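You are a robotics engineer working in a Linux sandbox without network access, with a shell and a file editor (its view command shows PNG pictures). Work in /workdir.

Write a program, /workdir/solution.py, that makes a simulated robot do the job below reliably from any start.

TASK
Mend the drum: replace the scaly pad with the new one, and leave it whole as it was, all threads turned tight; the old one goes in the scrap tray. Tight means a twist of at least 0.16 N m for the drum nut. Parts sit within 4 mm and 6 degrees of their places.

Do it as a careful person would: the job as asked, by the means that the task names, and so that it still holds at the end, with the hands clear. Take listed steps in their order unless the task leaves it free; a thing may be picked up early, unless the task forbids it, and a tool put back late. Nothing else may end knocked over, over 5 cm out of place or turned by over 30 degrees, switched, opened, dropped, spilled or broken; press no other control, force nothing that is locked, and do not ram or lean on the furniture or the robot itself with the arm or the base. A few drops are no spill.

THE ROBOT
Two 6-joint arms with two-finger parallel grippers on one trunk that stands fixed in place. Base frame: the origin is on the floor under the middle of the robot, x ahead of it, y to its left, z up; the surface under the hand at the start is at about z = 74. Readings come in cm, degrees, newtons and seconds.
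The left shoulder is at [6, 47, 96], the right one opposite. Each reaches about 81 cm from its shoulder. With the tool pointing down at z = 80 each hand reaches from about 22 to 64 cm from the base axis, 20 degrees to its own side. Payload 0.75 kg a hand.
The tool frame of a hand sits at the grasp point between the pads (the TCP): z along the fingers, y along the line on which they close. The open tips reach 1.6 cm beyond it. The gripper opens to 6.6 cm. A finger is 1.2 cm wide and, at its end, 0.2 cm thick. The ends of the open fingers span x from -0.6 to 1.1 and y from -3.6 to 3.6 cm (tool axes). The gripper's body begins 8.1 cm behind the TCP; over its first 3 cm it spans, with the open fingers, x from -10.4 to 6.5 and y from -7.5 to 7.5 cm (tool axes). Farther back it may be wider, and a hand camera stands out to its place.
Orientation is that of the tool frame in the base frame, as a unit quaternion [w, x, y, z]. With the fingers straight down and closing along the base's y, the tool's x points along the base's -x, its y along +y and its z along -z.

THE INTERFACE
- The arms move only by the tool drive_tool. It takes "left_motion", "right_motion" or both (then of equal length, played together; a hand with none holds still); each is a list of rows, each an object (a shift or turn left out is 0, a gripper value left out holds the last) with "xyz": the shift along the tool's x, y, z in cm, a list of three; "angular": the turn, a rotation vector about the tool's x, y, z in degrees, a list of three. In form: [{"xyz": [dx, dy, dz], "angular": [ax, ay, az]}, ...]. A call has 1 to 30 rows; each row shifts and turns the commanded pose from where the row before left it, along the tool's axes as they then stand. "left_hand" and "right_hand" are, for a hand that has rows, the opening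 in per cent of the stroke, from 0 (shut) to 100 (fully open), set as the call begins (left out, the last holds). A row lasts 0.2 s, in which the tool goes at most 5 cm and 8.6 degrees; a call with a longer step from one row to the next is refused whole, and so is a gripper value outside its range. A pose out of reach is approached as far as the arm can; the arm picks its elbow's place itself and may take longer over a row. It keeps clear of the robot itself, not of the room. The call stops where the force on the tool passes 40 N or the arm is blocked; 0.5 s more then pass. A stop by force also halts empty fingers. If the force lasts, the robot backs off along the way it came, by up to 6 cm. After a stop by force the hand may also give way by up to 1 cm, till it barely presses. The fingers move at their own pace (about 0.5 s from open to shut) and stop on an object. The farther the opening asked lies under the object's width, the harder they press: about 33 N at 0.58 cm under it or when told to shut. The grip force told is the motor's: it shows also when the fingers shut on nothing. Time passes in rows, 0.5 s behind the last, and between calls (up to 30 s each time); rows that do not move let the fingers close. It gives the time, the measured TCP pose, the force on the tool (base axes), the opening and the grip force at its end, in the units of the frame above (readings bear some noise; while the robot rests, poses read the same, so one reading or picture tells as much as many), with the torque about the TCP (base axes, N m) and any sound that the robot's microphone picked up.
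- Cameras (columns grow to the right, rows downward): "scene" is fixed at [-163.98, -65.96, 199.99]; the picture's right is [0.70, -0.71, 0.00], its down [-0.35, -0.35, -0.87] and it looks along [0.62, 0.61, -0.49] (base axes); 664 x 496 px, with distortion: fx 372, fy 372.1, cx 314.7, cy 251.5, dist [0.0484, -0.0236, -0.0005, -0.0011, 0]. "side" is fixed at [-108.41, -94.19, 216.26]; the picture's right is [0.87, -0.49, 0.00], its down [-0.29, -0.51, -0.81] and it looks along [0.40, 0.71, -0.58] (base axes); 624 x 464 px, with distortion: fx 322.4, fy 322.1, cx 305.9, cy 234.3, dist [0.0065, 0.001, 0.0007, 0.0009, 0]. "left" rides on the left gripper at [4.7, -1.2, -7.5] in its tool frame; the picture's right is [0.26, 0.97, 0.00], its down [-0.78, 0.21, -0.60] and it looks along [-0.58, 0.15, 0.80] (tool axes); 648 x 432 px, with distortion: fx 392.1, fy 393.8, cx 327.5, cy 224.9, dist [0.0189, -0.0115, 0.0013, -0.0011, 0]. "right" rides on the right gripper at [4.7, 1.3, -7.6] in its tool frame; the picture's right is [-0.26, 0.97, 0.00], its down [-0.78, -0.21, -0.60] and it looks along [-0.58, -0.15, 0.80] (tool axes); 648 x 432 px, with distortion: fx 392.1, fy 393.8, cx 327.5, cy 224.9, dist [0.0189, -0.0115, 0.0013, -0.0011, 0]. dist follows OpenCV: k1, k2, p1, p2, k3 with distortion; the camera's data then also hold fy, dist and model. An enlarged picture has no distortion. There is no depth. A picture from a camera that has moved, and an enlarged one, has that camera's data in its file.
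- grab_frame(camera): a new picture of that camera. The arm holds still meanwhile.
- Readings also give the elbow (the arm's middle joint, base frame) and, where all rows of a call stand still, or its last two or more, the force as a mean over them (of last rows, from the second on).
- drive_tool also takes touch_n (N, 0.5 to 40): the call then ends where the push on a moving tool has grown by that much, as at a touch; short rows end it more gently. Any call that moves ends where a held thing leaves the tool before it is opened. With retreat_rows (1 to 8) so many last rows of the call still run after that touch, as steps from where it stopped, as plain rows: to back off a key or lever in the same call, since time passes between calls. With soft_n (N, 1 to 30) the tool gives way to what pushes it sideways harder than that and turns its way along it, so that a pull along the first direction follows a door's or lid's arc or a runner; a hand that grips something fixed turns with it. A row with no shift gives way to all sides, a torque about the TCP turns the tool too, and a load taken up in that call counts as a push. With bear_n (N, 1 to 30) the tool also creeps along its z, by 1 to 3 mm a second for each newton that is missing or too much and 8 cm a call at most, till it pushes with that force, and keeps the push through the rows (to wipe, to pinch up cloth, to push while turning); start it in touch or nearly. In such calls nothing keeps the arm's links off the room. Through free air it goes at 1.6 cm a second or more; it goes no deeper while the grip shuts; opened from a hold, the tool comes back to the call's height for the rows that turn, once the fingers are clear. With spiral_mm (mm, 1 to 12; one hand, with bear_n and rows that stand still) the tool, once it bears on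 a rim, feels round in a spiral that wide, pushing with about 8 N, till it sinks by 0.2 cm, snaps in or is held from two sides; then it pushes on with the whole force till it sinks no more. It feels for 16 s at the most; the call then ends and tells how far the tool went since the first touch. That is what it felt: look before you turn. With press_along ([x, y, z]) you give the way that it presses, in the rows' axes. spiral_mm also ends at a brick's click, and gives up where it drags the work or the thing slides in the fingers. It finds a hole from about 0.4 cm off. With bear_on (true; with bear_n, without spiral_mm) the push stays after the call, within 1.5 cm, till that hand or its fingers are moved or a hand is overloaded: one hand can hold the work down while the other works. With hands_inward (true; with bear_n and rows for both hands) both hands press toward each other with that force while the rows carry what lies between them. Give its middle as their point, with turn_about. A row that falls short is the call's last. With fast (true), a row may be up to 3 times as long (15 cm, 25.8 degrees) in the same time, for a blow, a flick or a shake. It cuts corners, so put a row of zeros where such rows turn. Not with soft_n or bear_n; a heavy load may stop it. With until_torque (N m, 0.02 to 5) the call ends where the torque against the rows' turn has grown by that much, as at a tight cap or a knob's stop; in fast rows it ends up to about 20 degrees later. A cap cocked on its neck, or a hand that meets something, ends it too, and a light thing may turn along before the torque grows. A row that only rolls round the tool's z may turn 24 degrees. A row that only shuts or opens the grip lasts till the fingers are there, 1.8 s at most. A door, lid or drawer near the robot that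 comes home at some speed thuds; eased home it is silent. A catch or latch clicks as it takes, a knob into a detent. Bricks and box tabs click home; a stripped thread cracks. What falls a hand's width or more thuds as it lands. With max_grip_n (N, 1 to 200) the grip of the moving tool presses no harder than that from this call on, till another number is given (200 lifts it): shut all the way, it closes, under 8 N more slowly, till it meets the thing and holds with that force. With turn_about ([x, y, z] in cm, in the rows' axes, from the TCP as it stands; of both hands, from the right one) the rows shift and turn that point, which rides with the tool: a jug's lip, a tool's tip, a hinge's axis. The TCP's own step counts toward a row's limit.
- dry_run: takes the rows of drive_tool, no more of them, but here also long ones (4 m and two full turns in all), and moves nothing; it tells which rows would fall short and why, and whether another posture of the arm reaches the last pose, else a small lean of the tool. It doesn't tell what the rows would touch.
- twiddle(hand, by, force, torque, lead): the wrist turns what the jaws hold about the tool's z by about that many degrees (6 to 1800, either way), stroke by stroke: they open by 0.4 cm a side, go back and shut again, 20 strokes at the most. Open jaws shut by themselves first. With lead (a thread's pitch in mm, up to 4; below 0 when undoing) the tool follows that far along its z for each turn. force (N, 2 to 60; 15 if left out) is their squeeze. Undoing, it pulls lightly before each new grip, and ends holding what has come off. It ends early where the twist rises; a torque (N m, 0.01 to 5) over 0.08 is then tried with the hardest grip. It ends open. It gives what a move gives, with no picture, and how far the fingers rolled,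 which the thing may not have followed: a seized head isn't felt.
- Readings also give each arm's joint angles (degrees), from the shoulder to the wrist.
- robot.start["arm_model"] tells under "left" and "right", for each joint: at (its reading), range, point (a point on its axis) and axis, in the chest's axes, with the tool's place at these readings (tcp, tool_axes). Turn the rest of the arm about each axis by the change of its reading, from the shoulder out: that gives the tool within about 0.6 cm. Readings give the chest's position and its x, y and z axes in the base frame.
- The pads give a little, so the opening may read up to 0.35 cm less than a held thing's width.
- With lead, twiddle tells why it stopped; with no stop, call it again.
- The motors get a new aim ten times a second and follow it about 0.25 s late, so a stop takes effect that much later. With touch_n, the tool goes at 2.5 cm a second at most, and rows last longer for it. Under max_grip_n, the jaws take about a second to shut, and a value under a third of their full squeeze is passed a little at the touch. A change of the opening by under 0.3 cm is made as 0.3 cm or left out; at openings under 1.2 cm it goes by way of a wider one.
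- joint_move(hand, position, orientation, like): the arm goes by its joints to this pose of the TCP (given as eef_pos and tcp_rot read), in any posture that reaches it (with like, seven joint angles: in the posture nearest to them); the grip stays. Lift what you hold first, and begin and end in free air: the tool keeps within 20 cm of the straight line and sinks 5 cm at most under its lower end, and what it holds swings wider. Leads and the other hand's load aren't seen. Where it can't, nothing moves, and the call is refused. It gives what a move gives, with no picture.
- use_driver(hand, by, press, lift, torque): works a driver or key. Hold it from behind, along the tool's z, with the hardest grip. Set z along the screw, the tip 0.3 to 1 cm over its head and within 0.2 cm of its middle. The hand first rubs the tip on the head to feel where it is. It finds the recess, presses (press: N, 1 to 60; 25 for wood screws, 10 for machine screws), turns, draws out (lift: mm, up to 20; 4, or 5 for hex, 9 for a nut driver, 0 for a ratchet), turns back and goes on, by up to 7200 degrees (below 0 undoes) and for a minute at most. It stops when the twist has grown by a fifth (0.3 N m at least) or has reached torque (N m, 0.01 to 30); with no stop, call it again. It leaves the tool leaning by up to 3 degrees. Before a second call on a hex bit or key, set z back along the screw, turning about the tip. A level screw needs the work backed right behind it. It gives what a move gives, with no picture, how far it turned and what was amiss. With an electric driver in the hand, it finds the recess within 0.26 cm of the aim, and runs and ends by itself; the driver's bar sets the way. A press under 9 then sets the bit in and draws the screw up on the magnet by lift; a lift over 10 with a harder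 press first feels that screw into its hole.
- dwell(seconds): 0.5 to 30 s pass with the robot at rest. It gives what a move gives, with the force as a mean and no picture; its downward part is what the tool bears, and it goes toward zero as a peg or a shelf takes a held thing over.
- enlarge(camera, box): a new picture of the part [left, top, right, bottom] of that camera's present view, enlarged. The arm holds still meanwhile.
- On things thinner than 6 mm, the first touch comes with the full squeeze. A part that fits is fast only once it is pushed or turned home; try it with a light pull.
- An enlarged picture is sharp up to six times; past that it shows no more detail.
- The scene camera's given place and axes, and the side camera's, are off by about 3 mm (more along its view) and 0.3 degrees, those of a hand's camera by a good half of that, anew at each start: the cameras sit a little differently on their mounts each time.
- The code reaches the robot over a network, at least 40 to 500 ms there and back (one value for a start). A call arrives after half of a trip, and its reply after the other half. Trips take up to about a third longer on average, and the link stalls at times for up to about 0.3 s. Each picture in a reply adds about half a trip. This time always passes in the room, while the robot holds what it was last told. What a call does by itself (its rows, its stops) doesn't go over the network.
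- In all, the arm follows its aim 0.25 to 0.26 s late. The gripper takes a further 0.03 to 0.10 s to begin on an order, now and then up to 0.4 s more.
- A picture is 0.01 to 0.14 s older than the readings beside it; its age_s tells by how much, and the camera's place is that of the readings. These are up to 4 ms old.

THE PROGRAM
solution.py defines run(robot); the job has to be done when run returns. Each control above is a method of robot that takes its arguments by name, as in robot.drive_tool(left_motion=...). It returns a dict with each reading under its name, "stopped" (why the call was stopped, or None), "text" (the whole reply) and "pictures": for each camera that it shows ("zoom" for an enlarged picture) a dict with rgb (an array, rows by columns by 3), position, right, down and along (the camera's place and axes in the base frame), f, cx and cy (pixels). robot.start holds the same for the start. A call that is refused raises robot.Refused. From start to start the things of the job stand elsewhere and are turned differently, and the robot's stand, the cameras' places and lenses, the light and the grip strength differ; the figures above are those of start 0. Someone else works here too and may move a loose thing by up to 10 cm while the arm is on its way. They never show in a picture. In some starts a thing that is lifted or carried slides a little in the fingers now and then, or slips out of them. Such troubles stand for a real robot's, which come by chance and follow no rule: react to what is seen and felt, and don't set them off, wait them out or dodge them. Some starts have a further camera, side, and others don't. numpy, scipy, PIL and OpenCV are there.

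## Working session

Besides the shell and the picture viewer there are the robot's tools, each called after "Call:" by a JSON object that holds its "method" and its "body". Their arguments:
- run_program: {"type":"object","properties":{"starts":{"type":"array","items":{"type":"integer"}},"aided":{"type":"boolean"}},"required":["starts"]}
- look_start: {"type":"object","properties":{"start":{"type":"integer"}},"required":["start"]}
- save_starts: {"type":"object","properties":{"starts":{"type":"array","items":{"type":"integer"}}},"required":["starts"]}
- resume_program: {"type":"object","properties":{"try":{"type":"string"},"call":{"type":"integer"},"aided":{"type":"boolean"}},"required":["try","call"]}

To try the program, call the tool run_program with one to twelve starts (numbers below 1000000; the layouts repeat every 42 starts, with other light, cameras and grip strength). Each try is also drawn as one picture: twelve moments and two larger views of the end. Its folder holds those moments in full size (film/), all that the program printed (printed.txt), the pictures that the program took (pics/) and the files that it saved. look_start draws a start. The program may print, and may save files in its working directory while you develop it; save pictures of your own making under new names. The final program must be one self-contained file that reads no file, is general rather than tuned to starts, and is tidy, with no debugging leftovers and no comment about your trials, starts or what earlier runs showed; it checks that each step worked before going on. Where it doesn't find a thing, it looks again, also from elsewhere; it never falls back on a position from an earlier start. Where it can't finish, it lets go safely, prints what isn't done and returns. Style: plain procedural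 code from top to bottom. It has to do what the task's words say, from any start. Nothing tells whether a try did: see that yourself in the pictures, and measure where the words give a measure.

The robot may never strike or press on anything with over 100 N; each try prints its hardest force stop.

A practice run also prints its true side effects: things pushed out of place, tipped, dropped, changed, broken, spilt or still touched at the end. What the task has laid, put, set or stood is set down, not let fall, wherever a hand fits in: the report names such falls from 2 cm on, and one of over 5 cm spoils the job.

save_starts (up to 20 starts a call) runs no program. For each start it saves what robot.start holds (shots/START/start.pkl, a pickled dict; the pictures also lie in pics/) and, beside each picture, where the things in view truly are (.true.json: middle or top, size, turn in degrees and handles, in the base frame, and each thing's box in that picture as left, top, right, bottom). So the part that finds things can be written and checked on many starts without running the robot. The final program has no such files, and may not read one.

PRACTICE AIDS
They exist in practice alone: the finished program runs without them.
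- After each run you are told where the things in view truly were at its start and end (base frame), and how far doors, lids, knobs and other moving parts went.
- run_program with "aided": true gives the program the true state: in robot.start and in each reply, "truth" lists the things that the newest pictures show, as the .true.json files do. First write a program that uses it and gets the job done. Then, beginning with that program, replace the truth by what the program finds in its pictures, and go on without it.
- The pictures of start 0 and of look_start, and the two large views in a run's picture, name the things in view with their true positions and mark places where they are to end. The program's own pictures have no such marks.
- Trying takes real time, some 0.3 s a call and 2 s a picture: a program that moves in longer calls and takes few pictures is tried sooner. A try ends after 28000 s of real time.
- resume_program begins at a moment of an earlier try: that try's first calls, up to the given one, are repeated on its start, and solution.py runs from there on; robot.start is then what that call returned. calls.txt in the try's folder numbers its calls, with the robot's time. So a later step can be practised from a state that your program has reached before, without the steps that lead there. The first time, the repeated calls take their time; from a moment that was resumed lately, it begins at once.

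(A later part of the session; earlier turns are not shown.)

```bash
cd /workdir && cat src/c_eye.py src/d_calib.py src/e_survey.py
```

```text
# ---------------------------------------------------------------- pictures

def camera_axes(picture):
    return Rotation.from_matrix(np.stack([picture['right'], picture['down'], picture['along']], 1)).as_matrix()


def project(view, points):
    local = (points - view.eye) @ view.axes
    depth = np.maximum(local[..., 2], .5)
    x, y = local[..., 0] / depth, local[..., 1] / depth
    k1, k2, p1, p2, k3 = view.dist
    r2 = np.minimum(x * x + y * y, 1.5)
    gain = 1 + r2 * (k1 + r2 * (k2 + r2 * k3))
    x, y = x * gain + 2 * p1 * x * y + p2 * (r2 + 2 * x * x), y * gain + p1 * (r2 + 2 * y * y) + 2 * p2 * x * y
    return np.stack([x, y], -1) * view.focal + view.centre


def new_view(picture, eye, axes):
    image = 16 * np.sqrt(picture['rgb'].astype(np.float32))
    slope = np.linalg.norm(cv2.Sobel(cv2.GaussianBlur(image, (0, 0), 1.), cv2.CV_32F, 1, 0) / 8, axis=2)
    covered = np.ones(image.shape[:2], np.uint8)
    covered[3:-3, 3:-3] = 0
    return SimpleNamespace(image=image, grain=max(.5, float(np.median(slope))), covered=covered, eye=eye, axes=axes,
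                           focal=np.array([picture['f'], picture.get('fy', picture['f'])]),
                           centre=np.array([picture['cx'], picture['cy']]), dist=picture.get('dist', np.zeros(5)))


def cover(view, points, margin):
    """Mark the part of the picture that lies behind a convex body."""
    hull = cv2.convexHull(np.clip(project(view, points), -5000, 5000).astype(np.int32))
    cv2.fillConvexPoly(view.covered, hull, 1)
    cv2.polylines(view.covered, [hull], True, 1, 2 * margin)


def finger_edges(arm):
    closed = (STROKE - link.now[arm.name + '_opening']) / 2
    return (FINGERS + np.array([[[0, closed, 0]], [[0, -closed, 0]]])) * [1, -arm.side, 1]


def view_of(arm, picture):
    p, rot = pose(arm)
    view = new_view(picture, p + rot @ arm.eye, rot @ arm.eye_axes)
    view.q, view.tcp, view.rot = joints(arm), p, rot
    for finger in finger_edges(arm):
        ends = [finger[1] + 3.5 * (finger[0] - finger[1]), finger[2] + 2.6 * (finger[3] - finger[2])]
        cover(view, p + np.vstack([finger, ends]) @ rot.T, 4)
    return view


def look(arm):
    return view_of(arm, link.robot.grab_frame(camera=arm.name)['pictures'][arm.name])


def blurred(view):
    """The view at a third of its size, for things that are too near to match their model to the pixel."""
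    small = SimpleNamespace(**vars(view))
    small.image = cv2.resize(view.image, None, fx=1 / 3, fy=1 / 3, interpolation=cv2.INTER_AREA)
    small.covered = np.uint8(cv2.resize(255 * view.covered, small.image.shape[1::-1], interpolation=cv2.INTER_AREA) > 0)
    small.focal, small.centre = view.focal / 3, (view.centre - 1) / 3
    return small


def zoom(arm, view, point, radius):
    """An enlarged view of what lies within radius of a point."""
    half = radius * view.focal[0] / np.linalg.norm(point - view.eye) * np.array([1.5, 1])
    middle = np.clip(project(view, point), half, view.image.shape[1::-1] - half)
    box = np.r_[middle - half, middle + half].astype(int).tolist()
    return view_of(arm, link.robot.enlarge(camera=arm.name, box=box)['pictures']['zoom'])


def sample(image, pixels, mode=cv2.INTER_LINEAR):
    pixels = pixels.astype(np.float32)
    return cv2.remap(image, pixels[..., 0], pixels[..., 1], mode, borderMode=cv2.BORDER_REPLICATE)


def find_edges(view, points, tangents, window):
    """Look for an edge across each model point. Gives how far off it is (pixels), how clear it is,
    and how that distance changes as the point moves."""
    pixels = project(view, points)
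    along = project(view, points + .01 * tangents) - pixels
    along /= np.linalg.norm(along, axis=1)[:, None] + 1e-12
    normal = along[:, ::-1] * [1, -1]
    rate = np.stack([((project(view, points + .01 * e) - pixels) * normal).sum(1) * 100 for e in np.eye(3)], 1)
    steps = np.arange(-window - 2, window + 2.01, .5)
    lines = pixels[:, None] + steps[None, :, None] * normal[:, None]
    profile = sum(sample(view.image, lines + shift * along[:, None]) for shift in (-1.5, 0, 1.5)) / 3
    slope = 2 * np.linalg.norm(gaussian_filter1d(profile, 1.6, axis=1, order=1), axis=2)
    peak = np.zeros(slope.shape, bool)
    peak[:, 3:-3] = (slope[:, 3:-3] >= slope[:, 2:-4]) & (slope[:, 3:-3] > slope[:, 4:-2])
    peak &= sample(view.covered, lines, cv2.INTER_NEAREST) == 0
    score = peak * np.minimum(slope, 12 * view.grain + .2 * slope) * np.exp(-.5 * (steps / (.7 * window)) ** 2)
    row, best = np.arange(len(points)), np.clip(score.argmax(1), 1, len(steps) - 2)
    before, top, after = slope[row, best - 1], slope[row, best], slope[row, best + 1]
    distance = steps[best] + .25 * np.clip((before - after) / np.minimum(before - 2 * top + after, -1e-6), -1, 1)
    return distance, peak[row, best] * top / view.grain, rate


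def robust_step(rates, distances, weights, scale, stiffness, pull):
    """Least-squares step in which outliers count for little; stiffness draws it toward pull."""
    x = np.zeros(rates.shape[1])
    for spread in (2 * scale, 1.5 * scale, scale, scale, scale, scale):
        w = weights / (1 + ((rates @ x - distances) / spread) ** 2) / max(scale, 1) ** 2
        x = np.linalg.solve(rates.T @ (w[:, None] * rates) + stiffness, rates.T @ (w * distances) + stiffness @ pull)
    return x


def calibrate_camera(arm, picture):
    """Find the camera's place on the hand from the edges of the open fingers. False if they aren't found."""
    arm.eye_axes = read_pose(arm)[1].T @ camera_axes(picture)
    mount = MOUNT * [1, -arm.side, 1]
    view = new_view(picture, mount, arm.eye_axes)
    points, tangents = [], []
    for finger in finger_edges(arm):
        for a, b, count, end in zip(finger[:-1], finger[1:], (12, 6, 12), (.12, .2, .12)):
            points += [a + t * (b - a) for t in np.linspace(end, 1 - end, count)]
            tangents += [b - a] * count
    best = -1
    for seed in np.vstack([np.zeros(3), .35 * np.eye(3), -.35 * np.eye(3)]):
        view.eye = mount + seed
        for window in (20, 16, 10, 5, 3):
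            distance, clear, rate = find_edges(view, np.array(points), np.array(tangents), window)
            view.eye = view.eye + robust_step(-rate, distance, 1. * (clear > 3), window / 5, 2 * np.eye(3), mount - view.eye)
        support = np.mean((np.abs(distance) < 1) & (clear > 3))
        if support > best:
            best, arm.eye = support, view.eye
        if best > .9:
            break
    return best > .65


def find_fingers(arm):
    """Calibrate the hand's camera, against further backgrounds if the fingers don't stand out."""
    p, rot = pose(arm)
    for swing in (20, -20, 40, -40, 0):
        if calibrate_camera(arm, link.robot.grab_frame(camera=arm.name)['pictures'][arm.name]):
            return
        reach(arm, p, turn(swing * UP) @ rot, opening=STROKE)
    raise Trouble('the fingers of the %s hand are not seen' % arm.name)


# ---------------------------------------------------------------- finding round parts

def circle(x, y, radius, z, count):
    angles = np.linspace(0, 2 * np.pi, count, endpoint=False)
    outward = np.stack([np.cos(angles), np.sin(angles), np.zeros(count)], 1)
    return radius * outward + [x, y, z], outward


def hidden(points, eye, solids):
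    """Which of the points lie behind or inside one of the cylinders."""
    ray = eye - points
    a, b = (ray[:, :2] ** 2).sum(1), (points[:, :2] * ray[:, :2]).sum(1)
    result = np.zeros(len(points), bool)
    for radius, low, high in solids:
        square = b * b - a * ((points[:, :2] ** 2).sum(1) - (radius - .03) ** 2)
        root = np.sqrt(np.maximum(square, 0))
        t0, t1 = (low + .02 - points[:, 2]) / ray[:, 2], (high - .02 - points[:, 2]) / ray[:, 2]
        enter = np.maximum(np.maximum((-b - root) / a, np.minimum(t0, t1)), 0)
        leave = np.minimum(np.minimum((-b + root) / a, np.maximum(t0, t1)), 1)
        result |= (square > 0) & (enter < leave)
    return result


def outline(shape, eye, focal):
    """Points and tangents along the edges of a shape that can be seen from eye."""
    per_cm = .18 * focal / np.linalg.norm(eye - [0, 0, shape.solids[0][2]])
    points, tangents = [], []
    rims = [(ring, 0) for ring in shape.rings]
    for radius, low, high in shape.solids:
        if (0, 0, radius, high) not in shape.rings:
            rims.append(((0, 0, radius, high), -1 if eye[2] > high else 1))
        rims.append(((0, 0, radius, low), 1 if eye[2] > low else -1))
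        count = int((high - low) * per_cm * np.hypot(*eye[:2]) / np.linalg.norm(eye - [0, 0, high]))
        if count > 1 and np.hypot(*eye[:2]) > 1.3 * radius:
            for side in (-1, 1):
                angle = np.degrees(np.arctan2(eye[1], eye[0]) + side * np.arccos(radius / np.hypot(*eye[:2])))
                points.append(radius * heading(angle) + np.linspace(low, high, count + 2)[1:-1, None] * UP)
                tangents.append(np.tile(UP, (count, 1)))
    for ring, half in rims:
        rim, outward = circle(*ring, int(np.clip(2 * np.pi * ring[2] * per_cm, 12, 130)))
        keep = half * ((eye - rim) * outward).sum(1) >= 0
        points.append(rim[keep])
        tangents.append(np.cross(UP, outward[keep]))
    points, tangents = np.vstack(points), np.vstack(tangents)
    keep = ~hidden(points, eye, shape.solids + getattr(shape, 'screens', []))
    return points[keep], tangents[keep]


def measure(view, shape, p, rot, window):
    points, tangents = outline(shape, np.linalg.solve(rot, view.eye - p), view.focal[0])
    points, tangents = points @ rot.T, tangents @ rot.T
    keep = sample(view.covered, project(view, p + points)[None], cv2.INTER_NEAREST)[0] == 0
    if not keep.any():
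        return np.zeros(0), np.zeros(0), np.zeros((0, 6)), len(keep)
    distance, clear, rate = find_edges(view, p + points[keep], tangents[keep], window)
    return distance, clear, np.hstack([rate, np.radians(np.cross(points[keep], rate))]), len(keep)


def fit(views, shape, p, rot=UPRIGHT, play=ON_TABLE, windows=(8, 5, 3, 2)):
    """Draw a shape onto the edges in the views. play tells how far it may be off along, and turned
    about, the camera's level direction of sight, its side and the vertical. The result holds the
    shape's foot and axes, the share of its outline that is in view, and the share of that on edges."""
    side = np.cross(UP, views[0].rot[:, 1])
    frame = np.kron(np.eye(2), turn([0, 0, np.degrees(np.arctan2(side[1], side[0]))]))
    stiffness = frame @ np.diag(.6 / np.array(play) ** 2) @ frame.T
    total = np.zeros(6)
    for window in tuple(windows) + (None,):
        distance, clear, rate, count = zip(*[measure(view, shape, p, rot, window or 4) for view in views])
        distance, clear, rate = np.concatenate(distance), np.concatenate(clear), np.vstack(rate)
        if window:
            x = robust_step(rate, distance, np.clip((clear - 2) / 3, 0, 1), window / 4, stiffness, -total)
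            p, rot, total = p + x[:3], turn(x[3:]) @ rot, total + x
    on_edge = (np.abs(distance) < 1) & (clear > 3)
    return SimpleNamespace(p=p, rot=rot, seen=len(distance) / sum(count), support=on_edge.sum() / max(len(distance), 20),
                           merit=2 * on_edge.sum() - len(distance))


def fit_wheel(view, shape, foot, play, windows):
    """Fit the wheel by its rim, turn it till its holes match those in the picture, then fit the whole shape."""
    level = play if play is UNKNOWN else play[:3] + (.05, .05, 10)
    rim = fit([view], SimpleNamespace(solids=shape.solids[:1], rings=[]), foot, UPRIGHT, level, windows)
    holes = SimpleNamespace(solids=shape.solids[:1], rings=HOLES, screens=shape.solids + getattr(shape, 'screens', []))
    scores = []
    for angle in range(0, 60, 3):
        distance, clear = measure(view, holes, rim.p, rim.rot @ turn([0, 0, angle]), 4)[:2]
        scores.append((np.clip(clear - 2, 0, 6) * np.exp(-distance ** 2 / 8)).sum())
    found = fit([view], holes, rim.p, rim.rot @ turn([0, 0, 3 * np.argmax(scores)]), level, (6, 4))
    return fit([view], shape, found.p, found.rot, play, (4, 3, 2, 2))


def plan(view, centre, half, cell):
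    """The picture as a map of the level plane through centre: places, colours and what isn't covered."""
    steps = np.arange(-half, half + cell / 2, cell)
    places = centre + np.stack(np.meshgrid(steps, steps, [0], indexing='xy'), -1)[:, :, 0]
    pixels = project(view, places)
    blur = .4 * cell * view.focal[0] / np.linalg.norm(centre - view.eye)
    return (places, sample(cv2.GaussianBlur(view.image, (0, 0), max(blur, .5)), pixels),
            sample(view.covered, pixels, cv2.INTER_NEAREST) == 0)


def tint(colours):
    return 2 * np.log((colours[..., [0, 2]] + 4) / (colours[..., 1:2] + 4))


def spot(view, part, foot, radius):
    """The likeliest places of a part's foot within radius of foot, by its round face and its colour."""
    size, height = part.face
    cell = size / 10
    places, colours, free = plan(view, foot + height * UP, radius + 1.4 * size, cell)
    gx, gy = cv2.Sobel(colours, cv2.CV_32F, 1, 0) / 8, cv2.Sobel(colours, cv2.CV_32F, 0, 1) / 8
    inner = cv2.erode(free.astype(np.float32), np.ones((3, 3)))
    weight = inner / ((gx * gx + gy * gy).sum(2) + (4 * view.grain) ** 2)
    x, y = np.meshgrid(np.arange(-13., 14), np.arange(-13., 14))
    ring = np.exp(-.5 * (np.hypot(x, y) - 10) ** 2) / (x * x + y * y + 1e-9)

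    def gather(image, kernel):
        return cv2.filter2D(image.astype(np.float32), -1, kernel, borderType=cv2.BORDER_CONSTANT)

    whole = ring * (x * x + y * y)
    edge = gather((gx * gx - gy * gy).sum(2) * weight, ring * (x * x - y * y))
    edge += gather(2 * (gx * gy).sum(2) * weight, ring * 2 * x * y)
    edge /= .7 * gather(inner, whole) + .3 * whole.sum()
    disc = 1. * (np.hypot(x, y) < 9.3) * (np.hypot(x, y) >= 10 * part.bore / size)
    alike = np.exp(-.5 * ((tint(colours) - part.tint) ** 2).sum(2) / .22 ** 2)
    score = edge * gather(alike * free, disc) / (.7 * gather(free, disc) + .3 * disc.sum())
    score *= np.linalg.norm(places[..., :2] - foot[:2], axis=2) <= radius
    peaks = (score == cv2.dilate(score, np.ones((7, 7)))) & (score > max(.03, .5 * score.max()))
    return (places[peaks] - height * UP)[np.argsort(-score[peaks])[:3]]


def locate(view, part, foot, radius, play=ON_TABLE, shape=None):
    """Find an upright part whose foot is within radius of the given place, or give None."""
    shape = shape or part
    pixels = part.face[0] * view.focal[0] / np.linalg.norm(foot + part.face[1] * UP - view.eye)
    windows = [w for w in (20, 14, 9, 6, 4) if w < max(pixels / 6, 5)]
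    best = None
    for rise in (0, -.6, .6):
        for place in spot(view, part, foot + rise * max(play[2], .6) * UP, radius):
            if part is WHEEL:
                found = fit_wheel(view, shape, place, play, windows)
            else:
                found = fit([view], shape, place, UPRIGHT, play, windows + [3, 2])
            if found.seen > .3 and found.support > (best.support if best else FAIR):
                best = found
        if best and best.support > GOOD:
            break
    return best


def refit(view, shape, p, rot, play, shifts):
    """Fit a shape where it is expected, and if that is poor, also from each of the shifted places."""
    best = fit([view], shape, p, rot, play, (6, 4, 3, 2))
    if best.support < GOOD:
        for shift in shifts:
            found = fit([view], shape, p + shift, rot, play, (5, 3, 2))
            if found.seen > .3 and found.support > best.support + .02:
                best = found
    return best if best.support > FAIR else None


def has_colour(view, part, foot):
    """Whether the picture shows a part's colour where that part would be if it stood at foot."""
    size, height = part.face
    face = foot + circle(0, 0, .6 * size + .4 * part.bore, height / 2, 24)[0]
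    return np.mean(np.linalg.norm(tint(sample(view.image, project(view, face)[None])) - part.tint, axis=2) < .42) > .7


def stack(seated, loose):
    """The wheel, the axle and the seated parts as one shape. Loose parts only hide what lies behind them."""
    shape = SimpleNamespace(solids=list(WHEEL.solids), rings=list(WHEEL.rings), screens=[])
    for part in seated:
        rise = part.seat - WHEEL.seat
        shape.solids += [(radius, low + rise, high + rise) for radius, low, high in part.solids]
        shape.rings += [(x, y, radius, z + rise) for x, y, radius, z in part.rings[:1]]
    for part in loose:
        rise = part.seat - WHEEL.seat
        shape.screens.append((part.face[0] + .2, rise, rise + part.face[1] + (NUT_RUN if part is NUT else .2)))
    if BUSH not in seated:
        shape.solids.append((.3, PIN_TOP - 1.6 - WHEEL.seat, PIN_TOP - .1 - WHEEL.seat))
    return shape

# ---------------------------------------------------------------- calibration

def note_sighting(arm, view, wheel):
    arm.sightings.append((view.q, view.rot.T @ (wheel.p - view.tcp), view.rot.T @ wheel.rot[:, 2]))


def sighted(arm, sighting, offset):
    """The wheel's foot and axis by one sighting, if the joints read wrong by offset."""
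    q, foot, axis = sighting
    p, rot, _ = forward(arm, q + offset)
    return p + rot @ foot, rot @ axis


def fit_offsets(arms):
    """Find the errors of the joint readings that make all sightings show one upright wheel."""
    def misses(x):
        result = [x[2:] / 1.8]
        for arm, offset in zip(arms, x[2:].reshape(-1, 6)):
            for sighting in arm.sightings:
                foot, axis = sighted(arm, sighting, offset)
                result += [(foot - [x[0], x[1], WHEEL.seat]) / .1, axis[:2] / .006]
        return np.concatenate(result)

    first = sighted(arms[0], arms[0].sightings[0], arms[0].offset)[0]
    x = least_squares(misses, np.r_[first[:2], np.zeros(6 * len(arms))], loss='soft_l1', f_scale=2).x
    for arm, offset in zip(arms, x[2:].reshape(-1, 6)):
        arm.offset = offset
        arm.drum = sighted(arm, arm.sightings[-1], offset)[0]
    return misses(x)


def view_from(arm, target, pitch, distance, swing=0):
    """Look at target from that distance, with the fingers raised by at least pitch."""
    ray = arm.eye_axes @ [0, -.2, .98]
    for pitch in range(pitch, 65, 3):
        rot = pointing(bearing(arm, target) + swing, pitch)
        p = target - rot @ (distance * ray + arm.eye)
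        if stretch(arm, p, rot) < 57.5:
            break
    try:
        go_over(arm, p, rot, opening=STROKE)
    except OutOfReach:
        pass
    return look(arm)


def find_drum(arms, arm):
    """Search the table for the drum's wheel, and calibrate the arm on a first view of it."""
    gazes = [other.drum for other in arms if other.drum is not None]
    gazes += [np.array([x, y, WHEEL.seat]) for x, y in ((41, 0), (41, -15), (41, 15), (30, 0), (54, 0))]
    for gaze in gazes:
        view = view_from(arm, gaze, 0, 36)
        wheel = locate(view, WHEEL, gaze, 16, UNKNOWN, stack(ORDER[1:], []))
        if wheel and wheel.seen > .6:
            note_sighting(arm, view, wheel)
            fit_offsets([other for other in arms if other.sightings])
            return
    raise Trouble('the drum was not found')


def calibrate(arms, arm):
    rest_of_stack = stack(ORDER[1:], [])
    arm.sightings, arm.offset = [], np.zeros(6)
    find_drum(arms, arm)
    for pitch, distance, swing in ((24, 25, 0), (5, 27, -30 * arm.side), (5, 27, 30 * arm.side), (0, 24, 0)):
        view = view_from(arm, arm.drum + 1.2 * UP, pitch, distance, swing)
        wheel = locate(view, WHEEL, arm.drum, 4, UNKNOWN, rest_of_stack)
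        if wheel:
            note_sighting(arm, view, wheel)
            fit_offsets([other for other in arms if other.sightings])
    if len(arm.sightings) < 3:
        raise Trouble('the %s arm could not be calibrated' % arm.name)



# ---------------------------------------------------------------- the surroundings

def bare_table(views, centre):
    """A map round centre: its places, and how far from each the smooth, bare table top goes on."""
    bare, rough = False, False
    for view in views:
        places, colours, free = plan(view, centre, 24, .5)
        free = cv2.erode(free.astype(np.uint8), np.ones((3, 3)), borderValue=0) > 0
        shades, tints = np.log(colours + 4), tint(colours)
        slope = np.hypot(cv2.Sobel(shades, cv2.CV_32F, 1, 0), cv2.Sobel(shades, cv2.CV_32F, 0, 1)).max(2) / 8
        near = free & (np.linalg.norm(places - centre, axis=2) < 11) & (np.linalg.norm(tints - TABLE_TINT, axis=2) < .4)
        usual = np.median(tints[near], axis=0) if near.any() else TABLE_TINT
        bare = bare | free & (np.linalg.norm(tints - usual, axis=2) < .08)
        rough = rough | free & (slope > .014)
    return places, .5 * cv2.distanceTransform(cv2.medianBlur(np.uint8(bare & ~rough), 3), cv2.DIST_L2, 5)


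def choose_places(arm, parts, margin=3.5):
    """Give each part a free place on the table beside the board, with that margin if there is so much.
    Where none is seen, the parts keep the places they have."""
    centre = at_height(arm.drum + [0, 52 * arm.side, 0], TABLE)
    views = []
    for swing in (-12, 12, 0, -25, 25):
        target = at_height(arm.shoulder + 36 * heading(bearing(arm, centre) + swing), TABLE)
        views.append(view_from(arm, target, -10, 40))
        places, room = bare_table(views, centre)
        away = np.linalg.norm((places - arm.shoulder)[..., :2], axis=2)
        room *= (places[..., 0] > 31) & (away > 28) & (away < 50) & (np.linalg.norm((places - PAD.place)[..., :2], axis=2) > 18)
        for other in ORDER:
            if other not in parts:
                taken = other.home if other.home is not None and off_axle(arm, other.place) < 4 else other.place
                room = np.minimum(room, np.linalg.norm(places - taken, axis=2) - other.face[0] - 1)
        chosen = []
        for part in sorted(parts, key=lambda part: -part.face[0]):
            size = part.face[0]
            score = np.minimum(room - size, margin) - .04 * np.abs(away - 31 - 2 * size)
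            best = np.unravel_index(score.argmax(), score.shape)
            if room[best] > size + 2:
                chosen.append((part, places[best]))
            room = np.minimum(room, np.linalg.norm(places - places[best], axis=2) - size - 1)
        if len(views) > 1 and len(chosen) == len(parts):
            for part, place in chosen:
                part.home = place
            return
    if any(part.home is None for part in parts):
        raise Trouble('there is no free place on the table for the parts')


def seek(arm, part, foot, radius, shape=None, play=ON_TABLE):
    """Find an upright part near a place, looking from further sides if need be. None if it isn't there."""
    distance = 20 + 2.6 * part.face[0]
    for x, y in ((0, 0), (0, 1), (0, -1), (1, 0), (-1, 0), (1, 1), (1, -1)):
        target = foot + part.face[1] * UP + .6 * radius * np.array([x, y, 0])
        found = locate(view_from(arm, target, 0, distance), part, foot, radius, play, shape)
        if found and found.seen > .55:
            return found


def search(arm, part, *where, **how):
    found = seek(arm, part, *where, **how)
    if not found:
        raise Trouble('the %s was not found' % part.name)
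    return found


def find_tray(arm):
    """Make the middle of the scrap tray's floor the old pad's home. If that pad now hides it, the home stays."""
    for x, y in ((0, 26), (0, 33), (0, 19), (7, 26), (-7, 26)):
        centre = at_height(arm.drum + [x, y * arm.side, 0], BOARD + 2.2)
        places, colours, free = plan(view_from(arm, centre, -5, 42), centre, 26, .4)
        red = np.uint8(free & (np.linalg.norm(tint(colours) - TRAY_TINT, axis=2) < .42))
        count, labels, stats, _ = cv2.connectedComponentsWithStats(cv2.morphologyEx(red, cv2.MORPH_OPEN, np.ones((3, 3))))
        if count > 1:
            patch = places[labels == 1 + stats[1:, cv2.CC_STAT_AREA].argmax()]
            middle, size, _ = cv2.minAreaRect(patch[:, :2].astype(np.float32))
            if 16.5 < min(size) and max(size) < 22:
                OLD_PAD.home = at_height(middle, BOARD + .4)
                return
    if OLD_PAD.home is None:
        raise Trouble('the scrap tray was not found')
```

```bash
cd /workdir && cat src/f_parts.py src/g_fallen.py
```

```text
# ---------------------------------------------------------------- handling the wheel and the small parts

def on_axle(arm, z):
    """The point of the drum's axis at the height z, by this arm's last sight of the drum."""
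    return arm.drum + (z - WHEEL.seat) * UP


def off_axle(arm, point):
    return np.linalg.norm((point - arm.drum)[:2])


def working(arm, place, swing=0):
    return pointing(bearing(arm, place) + swing, PITCH)


def note_drum(arm, wheel):
    """Take the axle's place, at the height of its thread, from a close sight of the wheel."""
    arm.drum = wheel.p + 5.5 * (wheel.rot[:, 2] - UP)


def see_on_axle(arm, part):
    """Measure the drum from close above. Gives the wheel if the part is on the axle, else None."""
    shape = stack([], ORDER[1:ORDER.index(part) + 1])
    for attempt in range(3):
        go_over(arm, on_axle(arm, PIN_TOP + 5 + 3 * attempt), working(arm, arm.drum), opening=STROKE)
        view = look(arm)
        wheel = locate(view, WHEEL, arm.drum, 2.5, ON_DRUM, shape)
        if wheel and abs(wheel.p[2] - WHEEL.seat) < 1:
            note_drum(arm, wheel)
            foot = on_axle(arm, part.seat + NUT_RUN / 2 * (part is NUT))
            return wheel if part is WHEEL or has_colour(view, part, foot) else None
    if part is not WHEEL:
        raise Trouble('the drum could not be measured')


def hover(arm, part, foot, rot):
    """Stand with the open fingers just over a part."""
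    p = foot + (part.pinch + 1.5) * UP - rot @ PINCH
    reach(arm, p, rot, 1.5, opening=part.width + 2)
    settle(arm, p, rot, .2, .5, 3)


def close_on(arm, part, foot, axes=UPRIGHT, width=None):
    (p, rot), width = pose(arm), width or part.width
    if abs(grip(arm, 0) - width) > .35:
        raise Trouble('the fingers did not close on the %s as they should' % part.name)
    arm.holds = SimpleNamespace(part=part, p=rot.T @ (foot - p) * [1, 0, 1], rot=rot.T @ axes, least=width - .6)


def pinch(arm, part, foot, axes, rot):
    """Come down on a part from just over it and grip it."""
    settle(arm, foot + part.pinch * UP - rot @ PINCH, rot, .08, .12, 8)
    close_on(arm, part, foot, axes)


def see_held(arm, view):
    """Measure how the part sits in the fingers, and mark what it hides in the view."""
    held = arm.holds
    shifts = [view.rot @ [x, 0, z] for x in (-.3, 0, .3) for z in (-.3, 0, .3, .6)]
    found = refit(view, held.part, view.tcp + view.rot @ held.p, view.rot @ held.rot, IN_HAND, shifts)
    if found:
        held.p, held.rot = view.rot.T @ (found.p - view.tcp), view.rot.T @ found.rot
    rims = [circle(0, 0, radius, z, 24)[0] for radius, low, high in held.part.solids for z in (low, high)]
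    cover(view, view.tcp + (held.p + np.vstack(rims) @ held.rot.T) @ view.rot.T, 5)


def carrying(arm, foot):
    """The tool's pose at which the held part stands upright with its foot at the given place."""
    rot = working(arm, foot)
    rot = turn(np.degrees(np.cross(rot @ arm.holds.rot[:, 2], UP))) @ rot
    return foot - rot @ arm.holds.p, rot


def slide(arm, p, rot):
    """Go straight up or down in short steps, as along the axle. False if something is in the way."""
    start = pose(arm)[0][2]
    for z in np.linspace(start, p[2], int(np.ceil(abs(p[2] - start) / 1.4)) + 1)[1:]:
        travel(arm, at_height(p, z), rot, .7)
        settle(arm, at_height(p, z), rot, .15, .5, 2)
        if abs(load(arm)) > 2.5 * TOUCH:
            return False
    return True


def go_up(arm, height):
    p, rot = pose(arm)
    reach(arm, p + height * UP, rot, 1.)


def open_on(arm, gap):
    """Open the fingers by so much."""
    part = arm.holds.part
    part.place, arm.holds = held_foot(arm), None
    grip(arm, part.width + gap)


def let_go(arm):
    ease(arm)
    open_on(arm, 2)
    go_up(arm, 4)


def see_wheel_below(arm):
    """With a part in the hand, measure that part and the wheel under it."""
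    view, part = look(arm), arm.holds.part
    see_held(arm, view)
    return part is not WHEEL and locate(view, WHEEL, arm.drum, 1.5, ON_DRUM, stack([], ORDER[1:ORDER.index(part)]))


def lift_off(arm):
    """Draw the held part up off the axle."""
    part = arm.holds.part
    foot = at_height(arm.drum, PIN_TOP - part.mouth + .8)
    p, rot = pose(arm)
    if part is NUT:
        slide(arm, p + 1.2 * UP, rot)
        wheel = see_wheel_below(arm)
        if wheel and wheel.p[2] > arm.drum[2] + .55:
            slide(arm, p, rot)
            raise Trouble('the nut is still on its thread')
    if not slide(arm, at_height(p, (foot - rot @ arm.holds.p)[2]), rot):
        raise Trouble('the %s sticks on the axle' % part.name)
    reach(arm, *carrying(arm, at_height(foot, PIN_TOP + 3.5)))
    see_held(arm, look(arm))


def set_down(arm):
    """Stand the held part on its place on the table."""
    part = arm.holds.part
    go_over(arm, *carrying(arm, part.home + 4 * UP))
    see_held(arm, look(arm))
    reach(arm, *carrying(arm, part.home + 1.2 * UP), 1.)
    if dive(arm, 2.5):
        raise Trouble('the %s did not meet the table' % part.name)
    let_go(arm)


def clearance(arm, p, rot, taken=None):
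    """How far the hand at this pose stays off the drum, the robot's own stand and the pads that it isn't to take."""
    points = p + HAND @ rot.T
    bodies = [(arm.drum, 7, WHEEL.seat), (arm.drum, 1.5, PIN_TOP)]
    bodies += [(pad.place, pad.face[0], pad.place[2] + pad.face[1]) for pad in (PAD, OLD_PAD) if pad is not taken]
    gaps = [np.maximum(np.linalg.norm((points - centre)[:, :2], axis=1) - radius, points[:, 2] - top)
            for centre, radius, top in bodies]
    return np.min(gaps + [np.maximum(points[:, 0] - STAND[0], points[:, 2] - STAND[1])])


def handy(arm, part, swing=0):
    """Whether there is room to pick a standing part up in the usual way."""
    return off_axle(arm, part.place) > 12 and clearance(arm, part.place + 2 * UP, working(arm, part.place, swing)) > 1


def clear_way(arm, part):
    """Tool axes that keep the open fingers off the parts next to this one."""
    def room(swing):
        side = (part.width / 2 + 1.5) * heading(bearing(arm, part.place) + swing + 90)
        return handy(arm, part, swing), min(1.5, *[np.linalg.norm(part.place + way * side - other.place) - other.face[0]
                                                   for other in ORDER if other is not part for way in (-1, 1)])

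    return working(arm, part.place, max((0, 30, -30, 60, -60, 90), key=room))


def pick_up(arm, part):
    """Find a part that is off the drum, stand it up on a free place if need be, and lift it."""
    for _ in range(10):
        if part.fallen or not handy(arm, part):
            found = hunt(arm, part)
            part.place = found.p
            part.fallen = found.rot[2, 2] < .8 or not handy(arm, part)
            if part.fallen:
                rescue(arm, part, found)
                continue
        view = view_from(arm, part.place + part.face[1] * UP, PITCH, 13 + part.face[0])
        found = locate(view, part, part.place, 3)
        if not found or np.linalg.norm(found.p - part.place) > 1.2:
            part.place, part.fallen = found.p if found else part.place, not found
            continue
        part.place = found.p
        rot = clear_way(arm, part)
        hover(arm, part, found.p, rot)
        if refit(look(arm), part, found.p, found.rot, ON_TABLE, []):
            pinch(arm, part, found.p, found.rot, rot)
            reach(arm, *carrying(arm, part.place + 4 * UP), 1.)
            see_held(arm, look(arm))
            return
    raise Trouble('the %s could not be picked up' % part.name)


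def thread_on(arm):
    """Get the hole of the held part over the axle's tip."""
    part = arm.holds.part
    for number, shift in enumerate(ROUND_ABOUT):
        if number % 5 == 0:
            go_over(arm, *carrying(arm, on_axle(arm, PIN_TOP + 3.5)))
            wheel = see_wheel_below(arm)
            if wheel:
                note_drum(arm, wheel)
            reach(arm, *carrying(arm, on_axle(arm, PIN_TOP - part.mouth + 1.)), 1.)
        aim = on_axle(arm, PIN_TOP - part.mouth + .4) + part.catch * turn(bearing(arm, arm.drum) * UP) @ shift
        settle(arm, *carrying(arm, aim), .05, .2, 8)
        if dive(arm, held_foot(arm)[2] - aim[2] + 1.):
            return
        ease(arm, aim[2] - held_foot(arm)[2] + .1)
    raise Trouble('the %s did not go onto the axle' % part.name)


def put_on(arm, height):
    """Thread the held part onto the axle and work it down till its foot rests at that height."""
    thread_on(arm)
    for shift in ROUND_ABOUT[:10]:
        rest_at = on_axle(arm, height) + .15 * shift
        settle(arm, *carrying(arm, at_height(rest_at, held_foot(arm)[2])), .07, .4, 3)
        if held_foot(arm)[2] < rest_at[2] + 1 or slide(arm, *carrying(arm, rest_at + .5 * UP)):
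            dive(arm, 1.5)
        if held_foot(arm)[2] < rest_at[2] - .7:
            break
        if held_foot(arm)[2] < rest_at[2] + .45:
            return
        ease(arm, .2)
    raise Trouble('the %s does not come to rest on its seat' % arm.holds.part.name)


# ---------------------------------------------------------------- parts that have fallen

def length(part):
    return part.solids[-1][2]


def blobs(view, part, centre, radius):
    """Places on the level plane through centre where something of the part's size and colour stands out."""
    size = part.face[0]
    places, colours, free = plan(view, centre, radius + 3 * size, size / 5)
    inner = cv2.GaussianBlur(colours, (0, 0), 3)
    contrast = np.log((inner + 4) / (cv2.medianBlur(np.uint8(colours), 27) + 4.))
    contrast = contrast.min(2) if part is BUSH else np.linalg.norm(contrast - contrast.mean(2, keepdims=True), axis=2)
    score = contrast * np.exp(-.5 * ((tint(inner) - part.tint) ** 2).sum(2) / .3 ** 2)
    score *= free & (np.linalg.norm(places - centre, axis=2) < radius)
    peaks = (score == cv2.dilate(score, np.ones((11, 11)))) & (score > max(.03, .4 * score.max()))
    return places[peaks][np.argsort(-score[peaks])[:3]]


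def right_way_round(views, fits):
    """The bush is a cap. Turn the first fit end for end if the dark hole doesn't show at its foot."""
    holes, facings = [0], []
    for view, found in zip(views, fits):
        ray = view.eye - found.p
        facings.append(found.rot[:, 2] @ ray / np.linalg.norm(ray))
        size = 2 * int(.4 * view.focal[0] / np.linalg.norm(ray)) + 1
        shade = 2 * np.log(cv2.GaussianBlur(view.image.mean(2), (0, 0), 1.5) + 4)
        dips = cv2.morphologyEx(shade, cv2.MORPH_BLACKHAT, cv2.getStructuringElement(cv2.MORPH_ELLIPSE, (size, size)))
        end = project(view, found.p + length(BUSH) * found.rot[:, 2] * (facings[-1] > 0))
        holes.append((abs(facings[-1]) > .2) * sample(dips, end + size / 12 * ROUND_ABOUT[None, :, :2]).max())
    found = fits[0]
    if (max(holes) > .5) == (max(facings, key=abs) > 0):
        found.p, found.rot = found.p + length(BUSH) * found.rot[:, 2], found.rot @ turn([180, 0, 0])
    return found


def examine(arm, part, middle, floors):
    """Look at a blob enlarged, from three sides. Gives the part's foot and axes, or None if it isn't that."""
    views = []
    for swing in (0, -35, 35):
        views.append(zoom(arm, view_from(arm, middle, 0, 41, swing), middle, 6))
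        seen = blobs(views[-1], part, middle, 2.5)
        if not len(seen):
            return None
        middle = views[-1].blob = seen[0]
    half = length(part) / 2
    ways = [(UPRIGHT, half)] + [(turn([180, 0, 0]), half)] * (part is not COLLAR)
    ways += [(turn([0, 0, yaw]) @ turn([0, 90, 0]), part.face[0]) for yaw in range(0, 360, 30)]
    best, most = None, 0
    for floor in floors:
        for rot, height in ways:
            fits = []
            for view in views:
                centre = view.eye + (view.blob - view.eye) * (floor + height - view.eye[2]) / (view.blob - view.eye)[2]
                fits.append(fit([view], part, centre - half * rot[:, 2], rot, ON_TABLE, (20, 14, 9, 6, 4, 3, 2)))
                rot = fits[-1].rot
            merit = sum(found.merit for found in fits)
            if merit > most and np.ptp([found.p for found in fits], axis=0).max() < 1.5:
                best, most = fits, merit
    return best and (right_way_round(views, best) if part is BUSH else best[0])


def in_reach(arm, place, margin):
    return np.linalg.norm((place - arm.shoulder)[:2]) < 60 + margin and STAND[0] - margin < place[0] < 60 + margin


def hunt(arm, part):
    """Search ever farther round the place where a part was last, and first on the wheel if that was near."""
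    if part is WHEEL:
        return search(arm, part, at_height(part.place, TABLE), 13)
    areas = [(arm.drum, 7.5, [WHEEL.seat + WHEEL.face[1]])] if off_axle(arm, part.place) < 12 else []
    areas += [(part.place + 11 * shift, 16, [TABLE, BOARD]) for shift in ROUND_ABOUT[np.r_[0:5, 8:12, 6:8, 12:14]]]
    tried = []
    for place, radius, floors in areas:
        gaze = at_height(place, floors[0] + 1)
        if not in_reach(arm, gaze, 5):
            continue
        for middle in blobs(view_from(arm, gaze, -10, 40), part, gaze, radius):
            if in_reach(arm, middle, 1) and all(np.linalg.norm(middle - other) > 1 for other in tried):
                tried.append(middle)
                found = examine(arm, part, middle, floors)
                if found:
                    return found
    raise Trouble('the %s was not found' % part.name)


def grasps(arm, point, axis):
    """Ways to take a part that has this axis, those first that tip it farthest toward upright: the
    hand's heading, and its pitch at taking and at leaving."""
    if abs(axis[2]) < .5:
        top = np.degrees(np.arctan2(axis[1], axis[0]))
        raising, lowering, by_ends, tips = [top], [top + 180], [top + 90, top - 90], (70, 55)
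    else:
        raising = lowering = [bearing(arm, point) + side * swing for swing in (90, 60, 120, 30, 0, 150) for side in (1, -1)]
        by_ends, tips = [], [88] if axis[2] < 0 else []
    ways = []
    for tip in tips:
        ways += [(yaw, 46 - tip, 46) for yaw in raising] + [(yaw, tip - 42, -42) for yaw in lowering]
    for yaws in (raising + lowering, by_ends):
        ways += [(yaw, pitch, pitch) for pitch in (0, 25, -20, 40, -35) for yaw in yaws]
    return ways


def rescue_route(arm, part, point, axis):
    """The hand's poses down to a part that is to be gripped at point, and down to its free place."""
    start = pose(arm)
    above = part.home + 11 * UP, pointing(bearing(arm, part.home), 0)
    height = part.pinch if axis[2] > .5 else part.face[0]
    for yaw, first, last in grasps(arm, point, axis):
        take = pointing(yaw, first)
        p, back = point - take @ PINCH, -take[:, 2]
        to_part = [start, (at_height(p + 7 * back, start[0][2]), take), (p + 7 * back, take), (p + 2.5 * back, take), (p, take)]
        if min(clearance(arm, *step) for step in to_part) < 1:
            continue
        for side in (90, -90):
            leave = pointing(bearing(arm, part.home) + side, last)
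            to_home = [above, (above[0], leave), (part.home + (height + 1.5) * UP - leave @ PINCH, leave)]
            if can_go(arm, to_part + to_part[::-1] + to_home) and clearance(arm, *to_home[-1]) > 1:
                return to_part, to_home
    raise Trouble('the %s lies where it cannot be gripped' % part.name)


def rescue(arm, part, found):
    """Bring a part that lies askew or in a tight spot to a free place, and tip it toward upright on the way."""
    height = part.pinch if found.rot[2, 2] > .5 else length(part) / 2 - .15 * (found.rot[2, 2] < -.5)
    point = found.p + height * found.rot[:, 2]
    choose_places(arm, [part], 8)
    crowded = min(np.linalg.norm((point - other)[:2]) for other in (arm.drum, PAD.place, OLD_PAD.place)) < 20
    above = at_height(point, PIN_TOP + 4 if crowded else TABLE + 13)
    for pitch in sorted(range(-40, 61, 5), key=abs):
        rot = pointing(bearing(arm, point), pitch)
        if 27 < stretch(arm, above, rot) < 56:
            break
    go_over(arm, above, rot, opening=part.width + 2)
    to_part, to_home = rescue_route(arm, part, point, found.rot[:, 2])
    for p, rot in to_part[1:-1]:
        reach(arm, p, rot, 1.5)
    view = look(arm)
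    found = refit(blurred(view), part, found.p, found.rot, ON_TABLE, .5 * ROUND_ABOUT[1:14])
    if found:
        found = refit(view, part, found.p, found.rot, ON_TABLE, []) or found
        settle(arm, found.p + height * found.rot[:, 2] - rot @ PINCH, rot, .1, .12, 8)
        close_on(arm, part, found.p, width=length(part) if abs(rot[:, 1] @ found.rot[:, 2]) > .7 else None)
    for p, rot in to_part[2::-1]:
        reach(arm, p, rot, 1.5)
    if found:
        go_over(arm, *to_home[0])
        for p, rot in to_home[1:]:
            reach(arm, p, rot, 1.5)
        dive(arm, 3.)
        let_go(arm)
        for p, rot in to_home[1::-1]:
            reach(arm, p, rot, 1.5)
```

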